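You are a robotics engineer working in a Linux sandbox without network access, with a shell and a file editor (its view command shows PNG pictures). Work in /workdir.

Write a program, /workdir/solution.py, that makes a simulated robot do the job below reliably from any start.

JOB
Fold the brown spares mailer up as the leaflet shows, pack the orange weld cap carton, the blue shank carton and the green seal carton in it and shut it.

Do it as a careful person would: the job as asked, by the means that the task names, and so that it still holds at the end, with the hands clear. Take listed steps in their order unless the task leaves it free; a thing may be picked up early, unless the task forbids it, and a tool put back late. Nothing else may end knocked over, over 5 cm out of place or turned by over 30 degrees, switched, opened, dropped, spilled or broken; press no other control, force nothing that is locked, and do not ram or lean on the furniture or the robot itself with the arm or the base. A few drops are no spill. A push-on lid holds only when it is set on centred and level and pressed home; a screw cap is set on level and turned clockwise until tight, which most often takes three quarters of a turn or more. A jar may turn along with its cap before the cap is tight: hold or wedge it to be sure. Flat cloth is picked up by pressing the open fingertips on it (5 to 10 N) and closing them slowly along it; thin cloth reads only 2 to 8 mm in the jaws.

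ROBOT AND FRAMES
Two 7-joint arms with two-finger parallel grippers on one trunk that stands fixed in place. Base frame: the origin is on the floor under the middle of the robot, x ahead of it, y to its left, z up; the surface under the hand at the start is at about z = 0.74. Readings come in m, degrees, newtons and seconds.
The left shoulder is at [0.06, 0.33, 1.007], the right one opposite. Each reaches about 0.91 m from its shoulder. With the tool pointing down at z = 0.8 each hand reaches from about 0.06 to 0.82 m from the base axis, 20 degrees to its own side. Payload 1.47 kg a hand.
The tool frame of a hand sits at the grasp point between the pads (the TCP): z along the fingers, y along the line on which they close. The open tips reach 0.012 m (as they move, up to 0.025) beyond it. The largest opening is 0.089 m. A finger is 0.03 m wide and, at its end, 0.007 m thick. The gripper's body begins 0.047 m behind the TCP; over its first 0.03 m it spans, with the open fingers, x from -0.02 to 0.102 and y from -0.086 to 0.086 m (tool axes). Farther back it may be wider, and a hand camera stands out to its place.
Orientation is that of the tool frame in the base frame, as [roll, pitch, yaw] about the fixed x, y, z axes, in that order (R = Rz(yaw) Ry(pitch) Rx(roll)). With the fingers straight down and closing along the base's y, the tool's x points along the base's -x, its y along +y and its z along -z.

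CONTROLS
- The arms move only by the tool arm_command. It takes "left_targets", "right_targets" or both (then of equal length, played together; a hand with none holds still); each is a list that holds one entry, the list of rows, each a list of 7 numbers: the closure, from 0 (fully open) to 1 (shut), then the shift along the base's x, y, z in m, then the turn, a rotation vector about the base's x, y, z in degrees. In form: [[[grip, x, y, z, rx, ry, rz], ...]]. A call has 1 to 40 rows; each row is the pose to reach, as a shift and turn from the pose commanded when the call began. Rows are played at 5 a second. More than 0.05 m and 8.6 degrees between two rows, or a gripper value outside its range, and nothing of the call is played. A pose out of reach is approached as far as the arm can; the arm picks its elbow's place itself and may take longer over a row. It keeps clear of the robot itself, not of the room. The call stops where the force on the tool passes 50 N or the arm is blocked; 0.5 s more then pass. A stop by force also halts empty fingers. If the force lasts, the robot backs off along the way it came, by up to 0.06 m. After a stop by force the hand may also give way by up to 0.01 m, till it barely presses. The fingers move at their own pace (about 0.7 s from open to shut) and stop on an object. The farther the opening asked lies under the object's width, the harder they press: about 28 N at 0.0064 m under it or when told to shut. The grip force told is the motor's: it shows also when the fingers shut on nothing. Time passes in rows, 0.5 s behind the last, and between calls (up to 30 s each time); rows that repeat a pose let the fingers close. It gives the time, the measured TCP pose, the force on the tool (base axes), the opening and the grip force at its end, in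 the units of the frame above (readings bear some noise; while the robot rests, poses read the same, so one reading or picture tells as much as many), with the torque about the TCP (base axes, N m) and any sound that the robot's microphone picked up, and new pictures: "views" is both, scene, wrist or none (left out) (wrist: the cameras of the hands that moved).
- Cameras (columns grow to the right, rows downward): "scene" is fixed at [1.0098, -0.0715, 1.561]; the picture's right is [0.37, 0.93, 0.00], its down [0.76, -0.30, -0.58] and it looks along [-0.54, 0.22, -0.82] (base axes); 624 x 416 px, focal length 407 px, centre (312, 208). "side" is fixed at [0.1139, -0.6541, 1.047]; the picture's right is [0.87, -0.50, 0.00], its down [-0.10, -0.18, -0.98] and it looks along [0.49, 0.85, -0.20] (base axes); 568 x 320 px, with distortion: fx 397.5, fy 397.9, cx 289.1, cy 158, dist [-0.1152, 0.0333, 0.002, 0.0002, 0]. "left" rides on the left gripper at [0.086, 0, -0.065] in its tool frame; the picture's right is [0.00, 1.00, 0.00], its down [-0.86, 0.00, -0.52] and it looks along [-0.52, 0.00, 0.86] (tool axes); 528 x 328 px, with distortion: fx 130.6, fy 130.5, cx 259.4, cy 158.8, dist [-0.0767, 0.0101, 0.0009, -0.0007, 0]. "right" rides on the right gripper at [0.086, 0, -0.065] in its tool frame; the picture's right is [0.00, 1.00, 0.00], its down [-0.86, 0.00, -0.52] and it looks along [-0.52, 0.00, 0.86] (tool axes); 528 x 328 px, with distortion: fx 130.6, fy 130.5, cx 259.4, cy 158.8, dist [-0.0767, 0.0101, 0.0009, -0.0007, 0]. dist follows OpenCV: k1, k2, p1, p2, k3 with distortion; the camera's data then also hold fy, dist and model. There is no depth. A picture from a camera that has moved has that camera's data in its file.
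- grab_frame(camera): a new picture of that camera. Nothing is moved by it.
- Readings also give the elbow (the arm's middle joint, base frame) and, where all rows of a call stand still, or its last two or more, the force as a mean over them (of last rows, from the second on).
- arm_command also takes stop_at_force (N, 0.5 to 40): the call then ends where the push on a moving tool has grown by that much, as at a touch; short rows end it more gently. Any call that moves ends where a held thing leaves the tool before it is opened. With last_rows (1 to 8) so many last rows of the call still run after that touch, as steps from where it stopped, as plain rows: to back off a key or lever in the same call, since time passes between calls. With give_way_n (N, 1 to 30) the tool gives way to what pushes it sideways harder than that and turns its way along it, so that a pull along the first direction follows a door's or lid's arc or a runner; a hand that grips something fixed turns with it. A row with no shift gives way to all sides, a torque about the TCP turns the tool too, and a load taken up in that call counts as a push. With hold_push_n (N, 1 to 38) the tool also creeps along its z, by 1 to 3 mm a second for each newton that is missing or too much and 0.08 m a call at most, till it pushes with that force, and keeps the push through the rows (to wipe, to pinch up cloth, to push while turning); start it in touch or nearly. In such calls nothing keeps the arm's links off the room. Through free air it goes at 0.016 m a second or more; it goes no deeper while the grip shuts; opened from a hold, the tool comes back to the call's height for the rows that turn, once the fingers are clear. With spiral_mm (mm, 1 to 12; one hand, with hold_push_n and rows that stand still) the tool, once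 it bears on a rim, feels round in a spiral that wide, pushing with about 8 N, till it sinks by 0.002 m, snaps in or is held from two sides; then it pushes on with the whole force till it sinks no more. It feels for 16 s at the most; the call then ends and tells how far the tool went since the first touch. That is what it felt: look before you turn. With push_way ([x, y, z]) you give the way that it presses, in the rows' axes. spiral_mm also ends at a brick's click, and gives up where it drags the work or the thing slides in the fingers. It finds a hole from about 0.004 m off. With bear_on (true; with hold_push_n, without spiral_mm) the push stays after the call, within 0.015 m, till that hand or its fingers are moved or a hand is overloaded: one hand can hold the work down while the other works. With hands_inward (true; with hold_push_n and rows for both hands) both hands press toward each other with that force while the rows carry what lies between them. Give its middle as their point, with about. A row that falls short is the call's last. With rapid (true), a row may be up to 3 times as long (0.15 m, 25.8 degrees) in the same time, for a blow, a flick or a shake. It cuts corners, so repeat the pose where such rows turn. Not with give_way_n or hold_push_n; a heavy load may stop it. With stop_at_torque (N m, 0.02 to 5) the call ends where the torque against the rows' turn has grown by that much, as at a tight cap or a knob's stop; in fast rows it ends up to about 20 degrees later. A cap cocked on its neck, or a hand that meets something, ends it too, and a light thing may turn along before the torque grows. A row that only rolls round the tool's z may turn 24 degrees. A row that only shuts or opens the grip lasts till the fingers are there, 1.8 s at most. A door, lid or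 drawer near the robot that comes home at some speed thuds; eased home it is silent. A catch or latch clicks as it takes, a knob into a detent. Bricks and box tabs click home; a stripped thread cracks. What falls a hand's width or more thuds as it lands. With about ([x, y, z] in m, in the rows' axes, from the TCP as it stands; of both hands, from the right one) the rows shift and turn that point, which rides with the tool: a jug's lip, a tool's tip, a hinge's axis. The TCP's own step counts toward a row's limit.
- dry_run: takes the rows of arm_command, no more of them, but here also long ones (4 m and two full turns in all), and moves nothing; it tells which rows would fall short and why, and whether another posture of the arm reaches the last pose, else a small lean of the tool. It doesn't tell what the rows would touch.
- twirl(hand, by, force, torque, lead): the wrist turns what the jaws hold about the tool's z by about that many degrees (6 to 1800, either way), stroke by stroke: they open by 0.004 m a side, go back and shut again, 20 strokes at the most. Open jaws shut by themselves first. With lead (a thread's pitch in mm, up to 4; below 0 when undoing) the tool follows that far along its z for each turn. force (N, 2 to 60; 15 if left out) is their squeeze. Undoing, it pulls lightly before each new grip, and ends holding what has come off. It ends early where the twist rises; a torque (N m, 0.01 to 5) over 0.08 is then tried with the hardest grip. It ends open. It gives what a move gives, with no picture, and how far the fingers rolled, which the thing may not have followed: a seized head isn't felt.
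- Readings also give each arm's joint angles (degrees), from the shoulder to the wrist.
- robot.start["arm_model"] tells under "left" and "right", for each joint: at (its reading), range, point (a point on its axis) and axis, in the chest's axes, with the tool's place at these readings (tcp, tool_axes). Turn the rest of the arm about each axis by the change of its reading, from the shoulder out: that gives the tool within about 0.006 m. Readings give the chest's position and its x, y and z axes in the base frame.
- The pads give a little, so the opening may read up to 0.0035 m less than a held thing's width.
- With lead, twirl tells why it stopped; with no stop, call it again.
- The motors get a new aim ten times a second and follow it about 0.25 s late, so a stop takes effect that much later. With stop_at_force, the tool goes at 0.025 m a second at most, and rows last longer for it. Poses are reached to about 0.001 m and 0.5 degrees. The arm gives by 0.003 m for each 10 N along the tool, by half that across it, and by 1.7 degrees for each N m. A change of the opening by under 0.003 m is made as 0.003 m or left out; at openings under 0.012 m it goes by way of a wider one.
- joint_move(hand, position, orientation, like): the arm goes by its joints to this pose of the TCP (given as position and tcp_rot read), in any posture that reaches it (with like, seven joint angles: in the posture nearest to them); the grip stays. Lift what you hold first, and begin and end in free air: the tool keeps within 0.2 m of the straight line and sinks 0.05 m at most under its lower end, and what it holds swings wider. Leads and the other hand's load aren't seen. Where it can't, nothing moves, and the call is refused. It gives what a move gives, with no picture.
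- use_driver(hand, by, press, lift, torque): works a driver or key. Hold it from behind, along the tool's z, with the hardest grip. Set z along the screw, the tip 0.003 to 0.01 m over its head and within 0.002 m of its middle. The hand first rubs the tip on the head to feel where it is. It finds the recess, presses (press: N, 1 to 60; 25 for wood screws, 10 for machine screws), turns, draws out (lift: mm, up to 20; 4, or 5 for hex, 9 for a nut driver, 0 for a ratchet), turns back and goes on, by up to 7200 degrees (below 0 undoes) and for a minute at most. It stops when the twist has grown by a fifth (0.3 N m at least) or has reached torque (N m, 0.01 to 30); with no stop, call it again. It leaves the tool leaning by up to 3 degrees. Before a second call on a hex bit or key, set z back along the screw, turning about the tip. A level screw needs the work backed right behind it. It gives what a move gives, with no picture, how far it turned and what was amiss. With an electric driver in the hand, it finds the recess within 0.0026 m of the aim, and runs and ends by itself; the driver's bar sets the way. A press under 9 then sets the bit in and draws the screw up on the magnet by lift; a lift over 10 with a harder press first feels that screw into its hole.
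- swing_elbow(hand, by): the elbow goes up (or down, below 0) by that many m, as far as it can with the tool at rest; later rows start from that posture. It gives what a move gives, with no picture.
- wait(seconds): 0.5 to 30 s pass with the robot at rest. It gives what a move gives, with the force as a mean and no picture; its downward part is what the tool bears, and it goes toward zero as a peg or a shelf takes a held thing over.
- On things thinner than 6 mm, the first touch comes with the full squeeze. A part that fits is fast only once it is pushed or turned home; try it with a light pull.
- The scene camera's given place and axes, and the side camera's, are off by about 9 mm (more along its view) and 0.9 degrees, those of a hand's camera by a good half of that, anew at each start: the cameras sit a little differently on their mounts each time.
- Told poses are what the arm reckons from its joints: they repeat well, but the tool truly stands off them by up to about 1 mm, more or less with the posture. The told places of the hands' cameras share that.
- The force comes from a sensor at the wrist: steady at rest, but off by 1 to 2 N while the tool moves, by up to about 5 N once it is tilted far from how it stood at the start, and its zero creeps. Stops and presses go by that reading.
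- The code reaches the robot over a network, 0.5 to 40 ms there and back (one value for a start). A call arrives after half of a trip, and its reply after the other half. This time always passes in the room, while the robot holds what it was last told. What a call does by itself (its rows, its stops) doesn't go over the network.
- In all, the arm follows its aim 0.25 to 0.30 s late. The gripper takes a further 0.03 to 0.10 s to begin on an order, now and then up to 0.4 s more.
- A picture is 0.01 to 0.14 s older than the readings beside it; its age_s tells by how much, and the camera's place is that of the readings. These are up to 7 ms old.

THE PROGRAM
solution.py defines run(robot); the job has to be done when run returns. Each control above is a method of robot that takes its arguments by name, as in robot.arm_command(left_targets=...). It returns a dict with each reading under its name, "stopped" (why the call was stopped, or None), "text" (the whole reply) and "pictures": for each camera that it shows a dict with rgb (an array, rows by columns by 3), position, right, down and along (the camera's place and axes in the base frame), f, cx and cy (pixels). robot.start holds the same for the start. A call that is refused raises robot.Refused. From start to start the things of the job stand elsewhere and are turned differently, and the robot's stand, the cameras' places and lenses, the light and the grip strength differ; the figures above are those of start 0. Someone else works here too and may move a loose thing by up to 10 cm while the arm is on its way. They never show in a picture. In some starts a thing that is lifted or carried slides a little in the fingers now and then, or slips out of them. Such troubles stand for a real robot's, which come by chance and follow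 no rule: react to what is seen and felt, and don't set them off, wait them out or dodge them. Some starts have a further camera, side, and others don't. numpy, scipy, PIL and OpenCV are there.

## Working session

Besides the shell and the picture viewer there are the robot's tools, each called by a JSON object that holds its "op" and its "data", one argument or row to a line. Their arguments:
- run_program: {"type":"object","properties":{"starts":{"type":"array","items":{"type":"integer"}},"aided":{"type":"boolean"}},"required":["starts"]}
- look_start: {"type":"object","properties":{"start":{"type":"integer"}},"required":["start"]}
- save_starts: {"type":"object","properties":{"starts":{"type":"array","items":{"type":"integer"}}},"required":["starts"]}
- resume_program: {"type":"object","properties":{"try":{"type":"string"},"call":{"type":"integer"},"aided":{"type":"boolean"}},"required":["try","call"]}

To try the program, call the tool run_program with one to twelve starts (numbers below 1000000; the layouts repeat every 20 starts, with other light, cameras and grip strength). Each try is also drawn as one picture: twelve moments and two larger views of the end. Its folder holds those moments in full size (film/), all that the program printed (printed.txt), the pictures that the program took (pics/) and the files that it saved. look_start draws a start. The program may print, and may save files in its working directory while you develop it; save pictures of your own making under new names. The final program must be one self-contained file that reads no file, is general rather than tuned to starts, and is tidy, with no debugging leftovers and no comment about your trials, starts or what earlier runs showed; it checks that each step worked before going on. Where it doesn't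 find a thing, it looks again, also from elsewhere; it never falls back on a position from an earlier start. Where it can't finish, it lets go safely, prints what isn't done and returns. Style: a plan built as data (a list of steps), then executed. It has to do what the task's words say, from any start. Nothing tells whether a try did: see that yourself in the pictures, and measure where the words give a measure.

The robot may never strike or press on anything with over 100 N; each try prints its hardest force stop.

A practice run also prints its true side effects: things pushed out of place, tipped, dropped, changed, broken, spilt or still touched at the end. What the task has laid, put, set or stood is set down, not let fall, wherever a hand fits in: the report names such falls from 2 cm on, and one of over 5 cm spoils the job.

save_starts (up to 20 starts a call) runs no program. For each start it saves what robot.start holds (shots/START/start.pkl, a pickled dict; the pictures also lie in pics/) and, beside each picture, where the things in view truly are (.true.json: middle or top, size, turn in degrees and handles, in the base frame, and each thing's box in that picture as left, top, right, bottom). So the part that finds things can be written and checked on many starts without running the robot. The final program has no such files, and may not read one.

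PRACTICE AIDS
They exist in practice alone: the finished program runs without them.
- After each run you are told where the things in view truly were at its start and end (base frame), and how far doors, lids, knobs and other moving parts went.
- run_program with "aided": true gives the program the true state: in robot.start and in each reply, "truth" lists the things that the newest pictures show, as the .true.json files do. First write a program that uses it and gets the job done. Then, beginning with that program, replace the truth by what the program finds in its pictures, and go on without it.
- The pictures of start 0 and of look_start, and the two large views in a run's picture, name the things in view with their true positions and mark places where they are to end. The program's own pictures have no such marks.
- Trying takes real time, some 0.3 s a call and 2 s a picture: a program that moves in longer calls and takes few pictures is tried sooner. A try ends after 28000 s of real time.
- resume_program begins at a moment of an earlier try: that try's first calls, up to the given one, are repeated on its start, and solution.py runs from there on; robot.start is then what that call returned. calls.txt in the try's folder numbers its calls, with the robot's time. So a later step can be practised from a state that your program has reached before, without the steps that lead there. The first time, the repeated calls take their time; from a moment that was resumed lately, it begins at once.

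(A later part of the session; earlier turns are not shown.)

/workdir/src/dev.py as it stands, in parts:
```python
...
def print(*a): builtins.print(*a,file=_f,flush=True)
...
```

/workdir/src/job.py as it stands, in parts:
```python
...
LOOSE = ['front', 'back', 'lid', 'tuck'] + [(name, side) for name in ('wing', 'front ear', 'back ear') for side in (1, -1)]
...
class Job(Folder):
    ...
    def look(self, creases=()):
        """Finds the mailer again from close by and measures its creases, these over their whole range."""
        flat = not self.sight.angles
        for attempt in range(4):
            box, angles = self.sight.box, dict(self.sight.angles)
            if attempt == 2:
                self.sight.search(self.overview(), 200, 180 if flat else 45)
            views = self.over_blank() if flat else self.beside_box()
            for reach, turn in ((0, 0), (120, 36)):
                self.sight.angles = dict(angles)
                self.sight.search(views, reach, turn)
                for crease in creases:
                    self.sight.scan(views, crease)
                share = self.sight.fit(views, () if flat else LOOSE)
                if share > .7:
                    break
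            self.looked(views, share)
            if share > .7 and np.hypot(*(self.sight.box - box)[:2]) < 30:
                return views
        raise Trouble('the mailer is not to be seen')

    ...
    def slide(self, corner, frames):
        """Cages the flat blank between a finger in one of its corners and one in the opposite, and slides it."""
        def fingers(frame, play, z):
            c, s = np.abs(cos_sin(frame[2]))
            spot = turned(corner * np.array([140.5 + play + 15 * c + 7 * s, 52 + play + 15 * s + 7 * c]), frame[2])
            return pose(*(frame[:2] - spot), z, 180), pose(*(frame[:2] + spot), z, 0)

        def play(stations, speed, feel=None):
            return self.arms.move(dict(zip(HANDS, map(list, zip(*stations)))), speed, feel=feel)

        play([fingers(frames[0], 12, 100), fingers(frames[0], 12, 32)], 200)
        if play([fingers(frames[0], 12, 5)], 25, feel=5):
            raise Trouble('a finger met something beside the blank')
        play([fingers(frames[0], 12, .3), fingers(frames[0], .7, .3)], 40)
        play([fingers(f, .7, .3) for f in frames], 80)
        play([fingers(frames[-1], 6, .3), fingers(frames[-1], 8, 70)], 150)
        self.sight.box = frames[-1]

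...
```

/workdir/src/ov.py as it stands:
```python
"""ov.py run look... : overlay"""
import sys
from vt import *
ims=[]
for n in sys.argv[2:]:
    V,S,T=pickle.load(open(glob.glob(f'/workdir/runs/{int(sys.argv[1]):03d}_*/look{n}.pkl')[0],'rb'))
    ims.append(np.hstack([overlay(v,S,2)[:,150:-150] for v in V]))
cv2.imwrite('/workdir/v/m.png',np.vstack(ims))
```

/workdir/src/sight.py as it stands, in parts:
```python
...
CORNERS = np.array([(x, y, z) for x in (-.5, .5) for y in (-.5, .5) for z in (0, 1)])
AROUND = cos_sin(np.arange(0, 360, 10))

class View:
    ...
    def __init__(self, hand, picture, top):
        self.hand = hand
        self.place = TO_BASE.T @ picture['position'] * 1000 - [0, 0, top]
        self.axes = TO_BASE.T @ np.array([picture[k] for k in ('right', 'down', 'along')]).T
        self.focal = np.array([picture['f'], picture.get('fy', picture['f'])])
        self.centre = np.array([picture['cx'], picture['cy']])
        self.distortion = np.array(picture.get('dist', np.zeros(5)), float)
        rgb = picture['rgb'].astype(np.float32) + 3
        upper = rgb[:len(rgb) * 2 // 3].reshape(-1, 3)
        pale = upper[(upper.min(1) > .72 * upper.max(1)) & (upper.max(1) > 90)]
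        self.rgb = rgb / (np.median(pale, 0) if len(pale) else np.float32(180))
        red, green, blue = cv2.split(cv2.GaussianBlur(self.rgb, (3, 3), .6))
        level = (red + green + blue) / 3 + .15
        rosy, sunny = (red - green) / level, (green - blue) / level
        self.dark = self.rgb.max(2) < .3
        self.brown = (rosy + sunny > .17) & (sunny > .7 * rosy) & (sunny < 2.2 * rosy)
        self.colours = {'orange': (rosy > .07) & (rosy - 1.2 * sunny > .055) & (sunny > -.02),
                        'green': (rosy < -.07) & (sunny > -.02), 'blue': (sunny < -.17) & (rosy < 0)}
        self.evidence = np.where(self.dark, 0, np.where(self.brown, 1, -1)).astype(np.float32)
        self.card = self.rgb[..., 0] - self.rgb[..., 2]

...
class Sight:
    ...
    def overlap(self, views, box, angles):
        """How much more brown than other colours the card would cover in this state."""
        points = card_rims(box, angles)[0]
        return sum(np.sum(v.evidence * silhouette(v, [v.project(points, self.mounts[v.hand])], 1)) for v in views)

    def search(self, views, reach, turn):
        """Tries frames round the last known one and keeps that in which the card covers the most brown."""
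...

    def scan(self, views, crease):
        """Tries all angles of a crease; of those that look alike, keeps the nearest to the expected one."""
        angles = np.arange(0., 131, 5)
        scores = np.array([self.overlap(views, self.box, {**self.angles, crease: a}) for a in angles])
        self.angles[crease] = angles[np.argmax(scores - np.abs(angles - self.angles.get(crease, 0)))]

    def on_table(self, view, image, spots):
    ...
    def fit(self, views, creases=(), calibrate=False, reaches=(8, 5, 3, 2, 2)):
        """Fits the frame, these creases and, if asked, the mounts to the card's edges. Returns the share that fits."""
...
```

View /workdir/v/m.png

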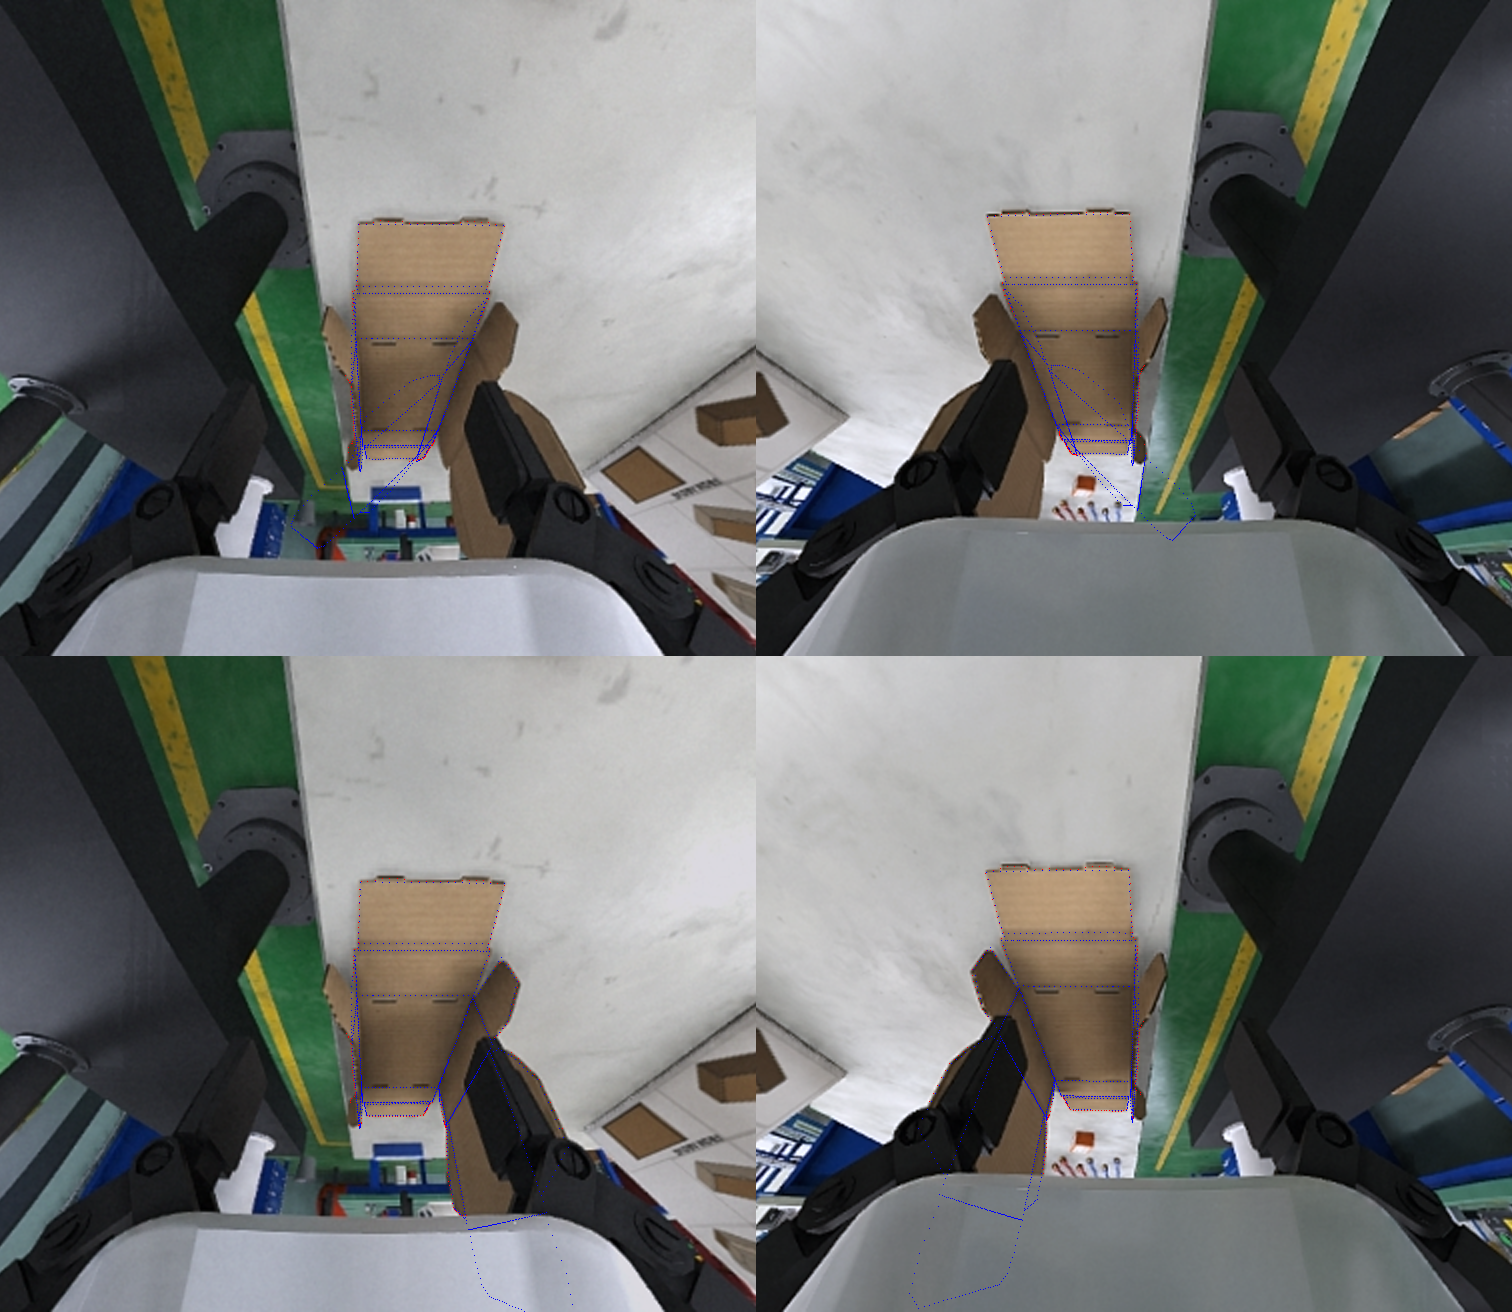

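```bash
cd /workdir/src; python3 - <<'E'
import re
s=open('sight.py').read()
s=s.replace("""        self.dark = self.rgb.max(2) < .3
""","""        self.dark = self.rgb.max(2) < .3
        self.dark[int(self.centre[1] + BODY_SLOPE * self.focal[1]):] = True
""")
s=s.replace("AROUND = cos_sin","BODY_SLOPE = .66\nAROUND = cos_sin")
s=s.replace("""    def scan(self, views, crease):
        \"\"\"Tries all angles of a crease; of those that look alike, keeps the nearest to the expected one.\"\"\"
        angles = np.arange(0., 131, 5)
        scores = np.array([self.overlap(views, self.box, {**self.angles, crease: a}) for a in angles])
        self.angles[crease] = angles[np.argmax(scores - np.abs(angles - self.angles.get(crease, 0)))]
""","""    def scan(self, views, crease, reach):
        \"\"\"Tries other angles of a crease; of those that look alike, keeps the nearest to the expected one.\"\"\"
        expected = self.angles.get(crease, 0)
        angles = np.unique(np.clip(expected + np.arange(-reach, reach + 1., 4), -40, 130))
        scores = np.array([self.overlap(views, self.box, {**self.angles, crease: a}) for a in angles])
        self.angles[crease] = angles[np.argmax(scores - np.abs(angles - expected))]
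""")
open('sight.py','w').write(s)
E
cat > t1.py <<'E'
from vt import *
import job
for n,upd in ((89,{'front':85,'back':35}),(101,{'front':88,'back':85}),(162,{'front':88,'back':85})):
    V,S,T=pickle.load(open(f'/workdir/runs/051_start11/look{n}.pkl','rb'))
    for v in V: v.dark[245:]=True; v.evidence[245:]=0
    S.angles=dict(upd); t=time.time()
    S.search(V,0,0)
    S.scan(V,'back' if n>90 else 'front',132)
    for c in job.LOOSE: S.scan(V,c,32)
    print({k:round(float(a)) for k,a in S.angles.items()})
    q=S.fit(V,job.LOOSE); print(n,q,S.box,{k:round(float(a)) for k,a in S.angles.items()},time.time()-t)
E
python3 t1.py
```

```text
{'front': 85, 'back': 35, 'lid': 4, 'tuck': -8, ('wing', 1): -4, ('wing', -1): -4, ('front ear', 1): -20, ('front ear', -1): -20, ('back ear', 1): 0, ('back ear', -1): 0}
89 0.9478764478764479 [-22.4 371.3   0.8] {'front': 89, 'back': 35, 'lid': 4, 'tuck': -6, ('wing', 1): -3, ('wing', -1): -3, ('front ear', 1): -23, ('front ear', -1): -24, ('back ear', 1): 0, ('back ear', -1): 0} 0.6570289134979248
{'front': 84, 'back': 85, 'lid': 0, 'tuck': 0, ('wing', 1): 0, ('wing', -1): 0, ('front ear', 1): -20, ('front ear', -1): -20, ('back ear', 1): -12, ('back ear', -1): -12}
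101 0.9377777777777778 [-23.2 369.6   0.6] {'front': 89, 'back': 85, 'lid': 1, 'tuck': 0, ('wing', 1): -1, ('wing', -1): -1, ('front ear', 1): -23, ('front ear', -1): -23, ('back ear', 1): -11, ('back ear', -1): -10} 0.6065194606781006
{'front': 84, 'back': 89, 'lid': 0, 'tuck': 0, ('wing', 1): 0, ('wing', -1): 0, ('front ear', 1): -20, ('front ear', -1): -20, ('back ear', 1): -12, ('back ear', -1): -16}
162 0.937246963562753 [-24.  366.8   0.4] {'front': 89, 'back': 89, 'lid': 0, 'tuck': 0, ('wing', 1): -1, ('wing', -1): -1, ('front ear', 1): -23, ('front ear', -1): -23, ('back ear', 1): -15, ('back ear', -1): -15} 0.6614198684692383
```

```bash
cd /workdir/src; python3 - <<'E'
s=open('job.py').read()
s=s.replace("""                for crease in creases:
                    self.sight.scan(views, crease)
                share = self.sight.fit(views, () if flat else LOOSE)
""","""                for crease in [*creases, *loose]:
                    self.sight.scan(views, crease, 132 if crease in creases else 32)
                share = self.sight.fit(views, loose)
""")
s=s.replace("""        flat = not self.sight.angles
        for attempt""","""        flat = not self.sight.angles
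        loose = [] if flat else LOOSE
        for attempt""")
s=s.replace("12, .3), fingers(frames[0], .7, .3)]","12, .3), fingers(frames[0], .7, -.6)]").replace("fingers(f, .7, .3)","fingers(f, .7, -.6)")
open('job.py','w').write(s)
E
cd ..; grep -n "== 5" runs/051*/log.txt; ./D "resume=(51,5),keep=True,stop=11,loud=('fold_ears','roll_side')"
```

```text
20:== 5 stand_back  @89
```

{"op": "resume_program", "data": {
  "try": "051_start11",
  "call": 89,
  "aided": true
}}

```text
start 11: the program ran to its end; ended at 420 s after 124 calls; force stops 0; side effects: none; picture: runs/052_start11/film.png
truly, at the start (base frame, m): brown spares mailer middle [0.445, 0.05, 0.741], turned -99.0 degrees; orange weld cap carton middle [0.409, 0.374, 0.753], turned 71.0 degrees; brown spares mailer inside top [0.449, 0.05, 0.743], turned -99.0 degrees; blue shank carton middle [0.387, -0.355, 0.753], turned 2.0 degrees; green seal carton middle [0.615, 0.353, 0.75], turned -17.0 degrees; brown spares mailer right wall top middle [0.422, -0.096, 0.741], turned to 0.0 degrees (shut 90.0, open 0.0); brown spares mailer right inner wall middle [0.418, -0.124, 0.741], turned to 0.0 degrees (shut 90.0, open 0.0); brown spares mailer right outer wall middle [0.427, -0.067, 0.741], turned to -0.0 degrees (shut 90.0, open 0.0); brown spares mailer right back ear middle [0.505, -0.074, 0.741], turned to 0.0 degrees (shut 90.0, open 0.0); brown spares mailer right front ear middle [0.35, -0.049, 0.741], turned to -0.0 degrees (shut 90.0, open 0.0); brown spares mailer left inner wall middle [0.473, 0.224, 0.741], turned to 0.0 degrees (shut 90.0, open 0.0); brown spares mailer right lid wing middle [0.586, -0.074, 0.741], turned to 0.0 degrees (shut 90.0, open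 0.0); brown spares mailer left wall top middle [0.468, 0.196, 0.741], turned to 0.0 degrees (shut 90.0, open 0.0); brown spares mailer back wall middle [0.524, 0.038, 0.741], turned to -0.0 degrees (shut 90.0, open 0.0); brown spares mailer left back ear middle [0.54, 0.15, 0.741], turned to 0.0 degrees (shut 90.0, open 0.0); brown spares mailer left outer wall middle [0.464, 0.168, 0.741], turned to -0.0 degrees (shut 90.0, open 0.0)
truly, at the end (base frame, m): brown spares mailer middle [0.4, 0.022, 0.741], turned -91.0 degrees; orange weld cap carton middle [0.409, 0.374, 0.753], turned 71.0 degrees; brown spares mailer inside top [0.404, 0.022, 0.743], turned -91.0 degrees; blue shank carton middle [0.387, -0.355, 0.753], turned 2.0 degrees; green seal carton middle [0.542, 0.362, 0.75], turned 180.0 degrees; brown spares mailer right wall top middle [0.399, -0.068, 0.792], turned to 93.2 degrees (shut 90.0, open 0.0); brown spares mailer left wall top middle [0.401, 0.113, 0.792], turned to 92.3 degrees (shut 90.0, open 0.0); brown spares mailer right lid wing middle [0.454, -0.078, 0.846], turned to 0.0 degrees (shut 90.0, open 0.0); brown spares mailer left lid wing middle [0.456, 0.122, 0.846], turned to 0.2 degrees (shut 90.0, open 0.0); brown spares mailer right front ear middle [0.368, -0.067, 0.766], turned to 89.5 degrees (shut 90.0, open 0.0); brown spares mailer left front ear middle [0.37, 0.113, 0.766], turned to 89.5 degrees (shut 90.0, open 0.0); brown spares mailer right outer wall middle [0.399, -0.071, 0.767], turned to 89.5 degrees (shut 90.0, open 0.0); brown spares mailer left outer wall middle [0.401, 0.116, 0.767], turned to 89.4 degrees (shut 90.0, open 0.0); brown spares mailer right inner wall middle [0.399, -0.064, 0.767], turned to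 86.0 degrees (shut 90.0, open 0.0); brown spares mailer left inner wall middle [0.401, 0.109, 0.767], turned to 86.8 degrees (shut 90.0, open 0.0); brown spares mailer right back ear middle [0.43, -0.068, 0.766], turned to 89.4 degrees (shut 90.0, open 0.0)
truly, parts that move: brown spares mailer right wall top turns from 90 (shut) to 0 (open) degrees: 0 at the start, -0.1 to 99.3 on the way, 93.2 at the end; brown spares mailer right inner wall turns from 90 (shut) to 0 (open) degrees: 0 at the start, 0 to 109.3 on the way, 86 at the end; brown spares mailer right outer wall turns from 90 (shut) to 0 (open) degrees: -0 at the start, -0 to 90.6 on the way, 89.5 at the end; brown spares mailer right back ear turns from 90 (shut) to 0 (open) degrees: 0 at the start, -26.9 to 141.3 on the way, 89.4 at the end; brown spares mailer right front ear turns from 90 (shut) to 0 (open) degrees: -0 at the start, -50.6 to 143.3 on the way, 89.5 at the end; brown spares mailer left inner wall turns from 90 (shut) to 0 (open) degrees: 0 at the start, 0 to 108.8 on the way, 86.8 at the end; brown spares mailer right lid wing turns from 90 (shut) to 0 (open) degrees: 0 at the start, 0 to 0 on the way, 0 at the end; brown spares mailer left wall top turns from 90 (shut) to 0 (open) degrees: 0 at the start, -0.2 to 98.7 on the way, 92.3 at the end
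```

```bash
cd /workdir; ./L 1
```

```text
#### 052_start11
== 5 stand_back @89
[101] look q=0.95 [-22.5 369.6 0.6] err[0.5 -0.4 -0.4] front=89 back=84 lid=2 rfe=-23/-24 rbe=-9 lfe=-23/-24 lbe=-9/-10
== 6 square_up @101
[109] look q=0.93 [-22.4 398.7 -0.] err[0.6 -0.3 -0.] front=89 back=81 lid=4 rfe=-23/-24 rbe=-9 rw=-2/0 lfe=-23/-24 lbe=-10/-10 lw=-4/0
== 7 fold_ears (1,) @109
[116] pressed d[-0.6 -1.7 -1.] t0 rbe=141 lbe=-10 lfe=-24 rfe=-24 back=80 | l e[1.7 2.8 8.5] F[2.4 -2.3 20.3] w84.0/10 r e[1.5 -0.6 0.7] F[-0.8 -0.3 -0.2] w0.0/22
[121] pressed d[-1.6 1.3 0.] t0 rfe=143 rbe=82 front=84 lbe=-10 lfe=-24 | l e[1.3 3.6 8.6] F[1.6 -1.4 20.3] w84.0/10 r e[1.2 -0.4 0.8] F[0.5 0.6 0.] w0.0/22
[127] look q=0.92 [-24.2 398.8 -0.1] err[-0.2 -0.2 -0.1] front=83 back=78 lid=3 rfe=85/84 rbe=92/82 lfe=-23/-24 lbe=-9 lw=-2/0
== 8 fold_ears (-1,) @127
[134] pressed d[0.2 0.2 0.1] t0 lbe=140 rfe=84 lfe=-24 rbe=82 back=82 | l e[-0.1 -1. 0.5] F[1.4 1.7 -0.2] w0.0/22 r e[-1.9 2.7 9.] F[-1.6 -2.6 21.4] w83.7/10
[139] pressed d[1.2 1.2 0.1] t0 lfe=146 lbe=82 front=84 rfe=84 rbe=82 | l e[-0.1 0.2 0.6] F[-0.1 0.7 0.4] w0.0/22 r e[-1.8 3.2 8.8] F[-1.7 -1.9 21.7] w83.7/11
[145] look q=0.90 [-22.8 399.2 -0.3] err[0.2 -0.8 -0.3] front=83 back=79 lid=5 rfe=92/84 rbe=91/82 lfe=85/85 lbe=85 lw=-4/0
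== 9 roll_side (-1,) @145
[150] pinched d[-0.2 -0.2 0.3] t0 rfe=89 rbe=89 front=83 back=80 | l e[1.3 -0.8 -0.2] F[1.1 0.8 -0.6] w0.0/22 r e[0.1 -0.3 0.3] F[0.1 0.4 -0.1] w3.2/24
[152] pressed d[-0.2 0.8 0.3] t0 rfe=91 rbe=91 front=88 back=85 | l e[1.3 -1. -0.1] F[1.1 0.8 -0.6] w0.0/22 r e[-1.6 0.5 5.4] F[1.9 -2.3 10.7] w3.2/24
[155] under d[-1.2 -0.2 0.3] t6 rfe=90 rbe=90 front=88 back=85 | l e[0.5 0.5 -0.4] F[0.7 0.8 -0.7] w0.0/22 r e[-0.3 0. -0.2] F[0. 0.3 -0.9] w2.7/24
[158] upright d[-0.2 -1.2 1.3] t0 rfe=90 li=7 rbe=90 lt=9 lo=90 lfe=90 | l e[0.2 0. -0.] F[-1.1 0.6 0.4] w0.0/22 r e[-0.8 0.3 2.2] F[1.3 -0.8 4.7] w3.2/24
[161] over d[-0.2 -0.2 0.3] t0 rfe=90 li=12 lt=60 rbe=90 lo=90 lfe=90 lbe=90 | l e[0.5 0.2 0.4] F[-0.8 1. 2.4] w39.7/0 r e[-0.5 -0. 1.7] F[1.1 -0.4 4.4] w3.2/24
[163] down d[-1.2 -0.2 0.3] t0 lt=99 li=38 lo=90 rfe=90 lfe=90 rbe=90 lbe=90 front=89 | l e[0.4 -0.1 0.6] F[1.8 -0.2 1.9] w36.7/1 r e[-0.9 -0.2 1.5] F[0.4 0.1 3.5] w2.7/24
[165] near d[-0.2 -0.2 0.3] t0 lt=96 li=64 lo=89 lfe=89 rfe=90 rbe=90 lbe=89 | l e[0.7 0. -0.3] F[1.6 0.4 0.6] w21.6/10 r e[-0.8 -0.4 1.4] F[-0.1 0. 3.2] w3.2/24
[167] shut d[-0.2 -0.2 0.3] t0 lt=71 li=109 lo=90 lfe=90 rfe=90 rbe=90 lbe=90 | l e[-0.2 0.3 -0.3] F[-1. -0.5 0.2] w9.2/24 r e[-0.2 -0.2 1.3] F[0.3 0.5 3.2] w2.7/24
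[169] open d[-0.2 -0.2 0.3] t0 lt=78 li=101 lo=90 lfe=90 rfe=90 rbe=90 lbe=89 | l e[-0.2 0.3 0.7] F[0.4 -0.1 -0.1] w36.5/0 r e[-0.4 -0.2 1.2] F[0.2 0.9 2.8] w3.2/24
 heard 171 click, click
[172] top d[-0.2 -0.2 0.3] t0 lt=94 rfe=90 rbe=90 li=86 lo=90 lfe=90 lbe=90 | l e[2.4 0.8 17.3] F[-7.6 -11.5 38.1] w0.0/20 r e[-0.4 -0.4 1.2] F[0.2 2.4 1.4] w2.7/24
[179] look q=0.89 [-23.7 399.9 -0.5] err[-0.7 0.9 -0.5] front=87 back=88 lid=4 rfe=104/84 rbe=90/83 rw=-9/0 lfe=85/90 lbe=80 lw=-6/0 lo=94/89 lt=92/93 li=87/86
== 10 roll_side (1,) @179
[184] pinched d[-0.3 -0.9 0.5] t0 lt=94 lo=90 li=87 lfe=90 lbe=90 front=89 back=88 | l e[-0.4 -0.2 -0.2] F[0.3 0.4 0.5] w9.7/27 r e[-0.4 0.1 0.2] F[-0.8 0.4 -0.1] w0.0/19
[186] pressed d[1.7 0.1 0.5] t0 lt=94 lo=90 li=87 lfe=90 lbe=90 front=89 back=88 | l e[1.3 0.6 9.6] F[-3.6 -5.8 20.7] w9.7/27 r e[-0.4 -0.1 0.3] F[-0.8 0.4 -0.1] w0.0/20
[189] under d[1.7 -1.9 -0.5] t6 lt=94 lo=90 li=87 lfe=90 lbe=89 front=89 back=88 | l e[0.1 -0.7 -0.2] F[0.7 0.3 -0.3] w9.7/27 r e[-1.1 -0.9 0.2] F[-1. 0.1 -0.2] w0.0/20
[192] upright d[2.7 0.1 -0.5] t1 lt=94 lo=90 li=87 lfe=90 ri=8 lbe=90 rt=9 ro=90 rfe=90 | l e[1.9 2. 6.1] F[-0.5 -0.9 12.3] w9.7/27 r e[-0.3 -0.8 0.2] F[1.7 1. 0.] w0.0/20
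[195] over d[1.7 1.1 -0.5] t0 lt=94 lo=90 li=87 lfe=90 ri=13 lbe=89 rt=61 ro=90 rfe=90 rbe=90 | l e[1.7 2.3 5.7] F[-0.2 0. 7.8] w9.7/27 r e[-0.4 -0.3 0.6] F[1.2 1. 1.7] w39.7/0
[197] down d[1.7 1.1 -0.5] t0 lt=94 lo=90 li=87 rt=99 ri=36 ro=90 lfe=90 rfe=90 lbe=89 rbe=90 | l e[1.7 2.3 5.5] F[-0.4 0.1 8.6] w9.7/26 r e[-0.2 -0.1 1.5] F[2.3 0.9 3.9] w37.3/2
[199] near d[1.7 1.1 -0.5] t0 lt=94 lo=90 li=87 rt=97 ri=62 ro=89 rfe=89 lfe=90 lbe=89 rbe=89 | l e[1.4 2.2 5.3] F[-0.6 0.2 8.] w9.7/27 r e[-0.1 -0.4 -0.] F[1.3 1.4 0.4] w21.9/10
[201] shut d[1.7 0.1 -0.5] t0 lt=94 rt=71 lo=90 li=87 ri=109 ro=90 rfe=90 lfe=90 lbe=90 rbe=90 | l e[1.2 2. 4.9] F[-1.8 -0.3 9.6] w9.7/27 r e[1.2 -0.7 -0.] F[3.4 0.7 0.1] w9.7/14
[203] open d[1.7 1.1 -0.5] t0 lt=94 lo=90 li=87 rt=78 ri=101 ro=90 rfe=90 lfe=90 lbe=89 rbe=90 | l e[1.6 1.9 4.8] F[-1.4 -0.3 9.5] w9.7/27 r e[-0.2 -0.2 -0.] F[-0. 0.4 0.1] w35.6/0
 heard 205 click, click
[206] top d[1.7 1.1 0.5] t0 lt=94 lo=90 li=87 rt=94 lfe=90 lbe=90 ri=86 ro=91 rfe=90 rbe=90 | l e[1.6 2.1 4.3] F[-0.3 1.2 6.9] w9.7/27 r e[-2.7 0.6 17.2] F[7.7 -10.2 35.8] w0.0/22
[213] look q=0.89 [-22.5 402.4 -0.4] err[-0.5 2.4 0.6] front=85 back=91 rfe=104/90 rbe=90/89 ro=94/90 rt=92/93 ri=87/86 lfe=85/90 lbe=84 lw=-4/0 lo=94/89 lt=92/92 li=87/87
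== stop 11 @213
```

```bash
cd /workdir; ./D "resume=(52,11),keep=True,loud=('pack','fold_tuck','fold_wing','shut')"; tail -2 runs/052*/calls.txt | cut -c1-150
```

```text
212 420.3 s grab_frame
213 420.4 s grab_frame
```

{"op": "resume_program", "data": {
  "try": "052_start11",
  "call": 213,
  "aided": true
}}

```text
start 11: the program ran to its end; ended at 666 s after 134 calls; force stops 0; side effects: none; picture: runs/053_start11/film.png
truly, at the start (base frame, m): brown spares mailer middle [0.445, 0.05, 0.741], turned -99.0 degrees; orange weld cap carton middle [0.409, 0.374, 0.753], turned 71.0 degrees; brown spares mailer inside top [0.449, 0.05, 0.743], turned -99.0 degrees; blue shank carton middle [0.387, -0.355, 0.753], turned 2.0 degrees; green seal carton middle [0.615, 0.353, 0.75], turned -17.0 degrees; brown spares mailer right wall top middle [0.422, -0.096, 0.741], turned to 0.0 degrees (shut 90.0, open 0.0); brown spares mailer right inner wall middle [0.418, -0.124, 0.741], turned to 0.0 degrees (shut 90.0, open 0.0); brown spares mailer right outer wall middle [0.427, -0.067, 0.741], turned to -0.0 degrees (shut 90.0, open 0.0); brown spares mailer right back ear middle [0.505, -0.074, 0.741], turned to 0.0 degrees (shut 90.0, open 0.0); brown spares mailer right front ear middle [0.35, -0.049, 0.741], turned to -0.0 degrees (shut 90.0, open 0.0); brown spares mailer left inner wall middle [0.473, 0.224, 0.741], turned to 0.0 degrees (shut 90.0, open 0.0); brown spares mailer right lid wing middle [0.586, -0.074, 0.741], turned to 0.0 degrees (shut 90.0, open 0.0); brown spares mailer left wall top middle [0.468, 0.196, 0.741], turned to 0.0 degrees (shut 90.0, open 0.0); brown spares mailer back wall middle [0.524, 0.038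, 0.741], turned to -0.0 degrees (shut 90.0, open 0.0); brown spares mailer left back ear middle [0.54, 0.15, 0.741], turned to 0.0 degrees (shut 90.0, open 0.0); brown spares mailer left outer wall middle [0.464, 0.168, 0.741], turned to -0.0 degrees (shut 90.0, open 0.0)
truly, at the end (base frame, m): brown spares mailer middle [0.406, 0.015, 0.741], turned -91.0 degrees; orange weld cap carton middle [0.434, 0.046, 0.756], turned -92.0 degrees; brown spares mailer inside top [0.41, 0.015, 0.743], turned -91.0 degrees; blue shank carton middle [0.395, 0.016, 0.756], turned -92.0 degrees; green seal carton middle [0.436, -0.012, 0.753], turned 91.0 degrees; brown spares mailer right wall top middle [0.403, -0.076, 0.792], turned to 93.8 degrees (shut 90.0, open 0.0); brown spares mailer left wall top middle [0.408, 0.105, 0.792], turned to 92.3 degrees (shut 90.0, open 0.0); brown spares mailer right front ear middle [0.373, -0.075, 0.766], turned to 89.5 degrees (shut 90.0, open 0.0); brown spares mailer right outer wall middle [0.403, -0.079, 0.767], turned to 89.5 degrees (shut 90.0, open 0.0); brown spares mailer right lid wing middle [0.402, -0.068, 0.776], turned to 88.1 degrees (shut 90.0, open 0.0); brown spares mailer left outer wall middle [0.408, 0.108, 0.767], turned to 89.5 degrees (shut 90.0, open 0.0); brown spares mailer left lid wing middle [0.406, 0.097, 0.776], turned to 88.6 degrees (shut 90.0, open 0.0); brown spares mailer right inner wall middle [0.404, -0.072, 0.767], turned to 85.9 degrees (shut 90.0, open 0.0); brown spares mailer left inner wall middle [0.408, 0.101, 0.767], turned to 86.9 degrees (shut 90.0, open 0.0); brown spares mailer right back ear middle [0.433, -0.076, 0.765], turned to 89.5 degrees (shut 90.0, open 0.0); brown spares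 mailer left back ear middle [0.438, 0.104, 0.765], turned to 89.5 degrees (shut 90.0, open 0.0)
truly, parts that move: brown spares mailer right wall top turns from 90 (shut) to 0 (open) degrees: 0 at the start, -0.1 to 99.3 on the way, 93.8 at the end; brown spares mailer right inner wall turns from 90 (shut) to 0 (open) degrees: 0 at the start, 0 to 109.3 on the way, 85.9 at the end; brown spares mailer right outer wall turns from 90 (shut) to 0 (open) degrees: -0 at the start, -0 to 90.6 on the way, 89.5 at the end; brown spares mailer right back ear turns from 90 (shut) to 0 (open) degrees: 0 at the start, -26.9 to 141.3 on the way, 89.5 at the end; brown spares mailer right front ear turns from 90 (shut) to 0 (open) degrees: -0 at the start, -24.2 to 143.3 on the way, 89.5 at the end; brown spares mailer left inner wall turns from 90 (shut) to 0 (open) degrees: 0 at the start, 0 to 108.8 on the way, 86.9 at the end; brown spares mailer right lid wing turns from 90 (shut) to 0 (open) degrees: 0 at the start, 0 to 144.4 on the way, 88.1 at the end; brown spares mailer left wall top turns from 90 (shut) to 0 (open) degrees: 0 at the start, -0.2 to 98.7 on the way, 92.3 at the end
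```

```bash
cd /workdir; ./L 1
```

```text
#### 053_start11
== 11 pack ('blue',) @213
[216] spot blue [417.4 389. 93.4] err[-20.6 -1. 0.4]
[218] spot blue [437.9 390. 93.4] err[-0.1 -0. 0.4]
[220] spot blue [438. 390.7 93.3] err[-0. 0.7 0.3]
[224] gripped d[0.5 -2.4 -0.6] t0 lbe=89 lfe=90 back=89 front=89 | l e[0.9 -0. 0.6] F[0.1 -0.1 0.2] w0.0/22 r e[-0.3 -0.5 -0.3] F[-0.2 -0.2 -0.1] w28.1/4
[229] put d[-0.5 -2.4 -0.6] t0 front=89 back=89 lfe=90 rfe=90 | l e[0. 0. 0.] F[-0.1 -0.2 0.] w0.0/22 r e[0. 0. 0.] F[0.1 0.4 -1.6] w28.1/5
[232] spot blue [-26.3 388.3 179.8] err[-3.3 -0.7 -0.2]
[237] look q=0.85 [-22.7 402.2 -0.5] err[0.3 2.2 0.5] front=86 back=90 lid=2 lw=-3/0
== 12 pack ('green',) @237
[240] spot green [-360.7 540.5 90.9] err[1.3 -1.5 0.9]
[244] gripped d[-0.3 -2.2 -0.5] t0 rbe=89 rfe=90 | l e[0. -0.1 -0.4] F[0.1 -0.1 0.5] w47.5/4 r e[0.5 -0.3 0.1] F[-0.1 0.2 0.] w0.0/22
[249] put d[8.7 -4.2 -1.5] t0 back=90 rbe=90 front=89 rfe=90 lbe=90 | l e[0.1 -0. 0.1] F[0.9 0.6 0.1] w47.5/5 r e[0.5 -0.3 0.2] F[0. 0.1 0.1] w0.0/22
[252] spot green [11.7 436.1 179.9] err[-0.3 9.1 -0.1]
[259] look q=0.91 [-13.5 399.5 -2.] err[0.5 1.5 0.] front=87 back=92 lid=6 rw=-13/0 lw=-4/1
== 13 pack ('orange',) @259
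[262] spot orange [-372.9 410. -18.3] err[1.1 1. 0.7]
[266] gripped d[-0.5 -1.5 -0.] t0 rbe=90 rfe=90 | l e[0.2 0.3 -0.4] F[-0.1 -0.5 -0.9] w55.6/5 r e[0.3 -0.1 0.1] F[0.3 0.3 -0.2] w0.0/22
[271] put d[-0.5 -1.5 -0.] t0 back=90 lbe=90 front=89 rbe=90 | l e[0. 0. 0.] F[1.3 0.7 -1.6] w55.6/5 r e[0. 0. 0.] F[-0.1 0.2 -0.1] w0.0/22
[274] spot orange [-47.6 431.8 8.6] err[-2.6 5.8 10.6]
[279] look q=0.84 [-14.1 399.7 -1.8] err[-0.1 1.7 0.2] front=87 back=91 lid=5 rw=-12/0 lw=-4/1
== 14 fold_tuck @279
[284] pinched d[0.1 -0.7 -0.2] t0 lbe=90 back=90 front=89 | l e[0.6 -0.4 -0.1] F[2.8 0.5 -0.8] w3.2/24 r e[-0. 0. 0.] F[0.1 0.3 -0.3] w0.0/22
[287] pressed d[-0.9 -1.7 -0.2] t0 tuck=136 lbe=90 back=89 | l e[0.2 -0.4 -0.3] F[1.2 2.2 -1.] w3.2/24 r e[-2.5 -0.5 4.5] F[-0. -1.2 6.5] w0.0/22
[294] look q=0.75 [-14.3 400.2 -1.8] err[-0.3 1.2 0.2] front=86 back=89 lid=5 tuck=80 rw=-11/0 lw=-4/0
== 15 fold_wing (1,) @294
[300] half d[0.3 1.8 -0.2] t5 rw=27 front=89 rbe=90 lbe=90 rfe=89 | l e[0.3 -1.4 -0.2] F[-1.5 -2.4 0.4] w3.2/25 r e[0.7 1.3 1.] F[0.2 2.8 0.8] w0.0/20
[302] pressed d[-1.7 3.8 1.8] t2 rw=144 front=86 rbe=90 lid=-2 rfe=89 | l e[-0.4 -0.1 -0.3] F[-1.6 1.3 0.6] w3.2/24 r e[0.1 -0.4 -0.4] F[-0.1 -0.4 -0.5] w0.0/19
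[309] look q=0.81 [-15.8 403.9 -0.2] err[0.2 1.9 -0.2] front=86 back=87 lid=5 tuck=80 rw=90/84
== 16 fold_wing (-1,) @309
[315] half d[-0.2 2.1 0.2] t5 lw=26 rfe=89 front=89 lbe=90 rbe=90 | l e[-0.7 1.9 1.6] F[0. 3.3 0.2] w0.0/22 r e[-1. -0.9 -0.2] F[0.1 -2.4 0.7] w3.2/24
[317] pressed d[2.8 3.1 -1.8] t2 lw=144 rfe=89 front=86 lbe=90 lid=-2 | l e[-0.1 -0.2 -0.2] F[0.4 0.7 -1.3] w0.0/22 r e[0.2 -0.2 -0.4] F[1.7 0.9 0.9] w3.2/24
[324] look q=0.79 [-15.1 407.6 -1.2] err[-0.1 1.6 0.8] front=86 back=87 lid=3 tuck=80 rw=90/84 lw=90/84
== 17 shut @324
[330] held d[0.1 -1.6 -0.8] t0 tuck=80 rbe=90 rfe=90 rw=84 lw=84 back=90 front=89 | l e[0.9 -0.4 -0.] F[0.2 -0.4 0.1] w84.0/0 r e[-0.1 1.5 7.6] F[2.2 -3.1 17.5] w74.8/8
[332] lid d[0.1 -1.6 -0.8] t0 tuck=80 rw=88 rbe=90 rfe=90 lid=53 front=89 lw=88 back=92 | l e[0.7 0.6 1.9] F[0.9 3.4 1.9] w85.3/2 r e[-0.1 1.5 7.5] F[2.2 -2.9 17.] w74.8/7
[334] vee d[0.1 -1.6 0.2] t0 rw=88 tuck=115 lid=56 rbe=90 rfe=90 front=89 lw=88 back=91 | l e[0.4 -0.8 1.] F[0.5 -2. 2.9] w41.6/1 r e[-0.1 1.5 7.5] F[2.3 -2.6 17.5] w74.8/7
[336] in d[0.1 -1.6 0.2] t0 rw=88 tuck=116 lid=66 rbe=90 rfe=90 front=89 back=92 lw=88 | l e[0.9 -0.4 1.3] F[1.4 0.3 3.8] w42.4/3 r e[-0.1 1.6 7.5] F[2.3 -2.6 17.5] w74.8/8
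[338] free d[0.1 -1.6 0.2] t0 tuck=100 rw=88 rbe=90 front=89 lid=75 rfe=90 lw=88 back=92 | l e[0.2 -0.4 0.2] F[0.7 0.2 1.9] w81.5/0 r e[-0.1 1.6 7.5] F[2.3 -2.6 17.5] w74.8/7
[340] down d[0.1 -1.6 0.2] t0 tuck=93 rw=88 front=89 rbe=90 lid=87 rfe=90 back=92 lw=89 | l e[0.8 1.4 3.] F[-0.7 0.3 4.7] w82.4/2 r e[-0.1 1.6 7.5] F[2.2 -2.5 17.6] w74.8/7
[347] look q=0.99 [-14.3 406.5 -1.5] err[0.7 0.5 -0.5] front=89 back=92 lid=90 tuck=81 rw=90/88 lw=90/89
== stop 99 @347
```

```bash
cd /workdir; cp -r src src_053; cd src; python3 ov.py 53 279 324 347
```

```text
(no output)
```

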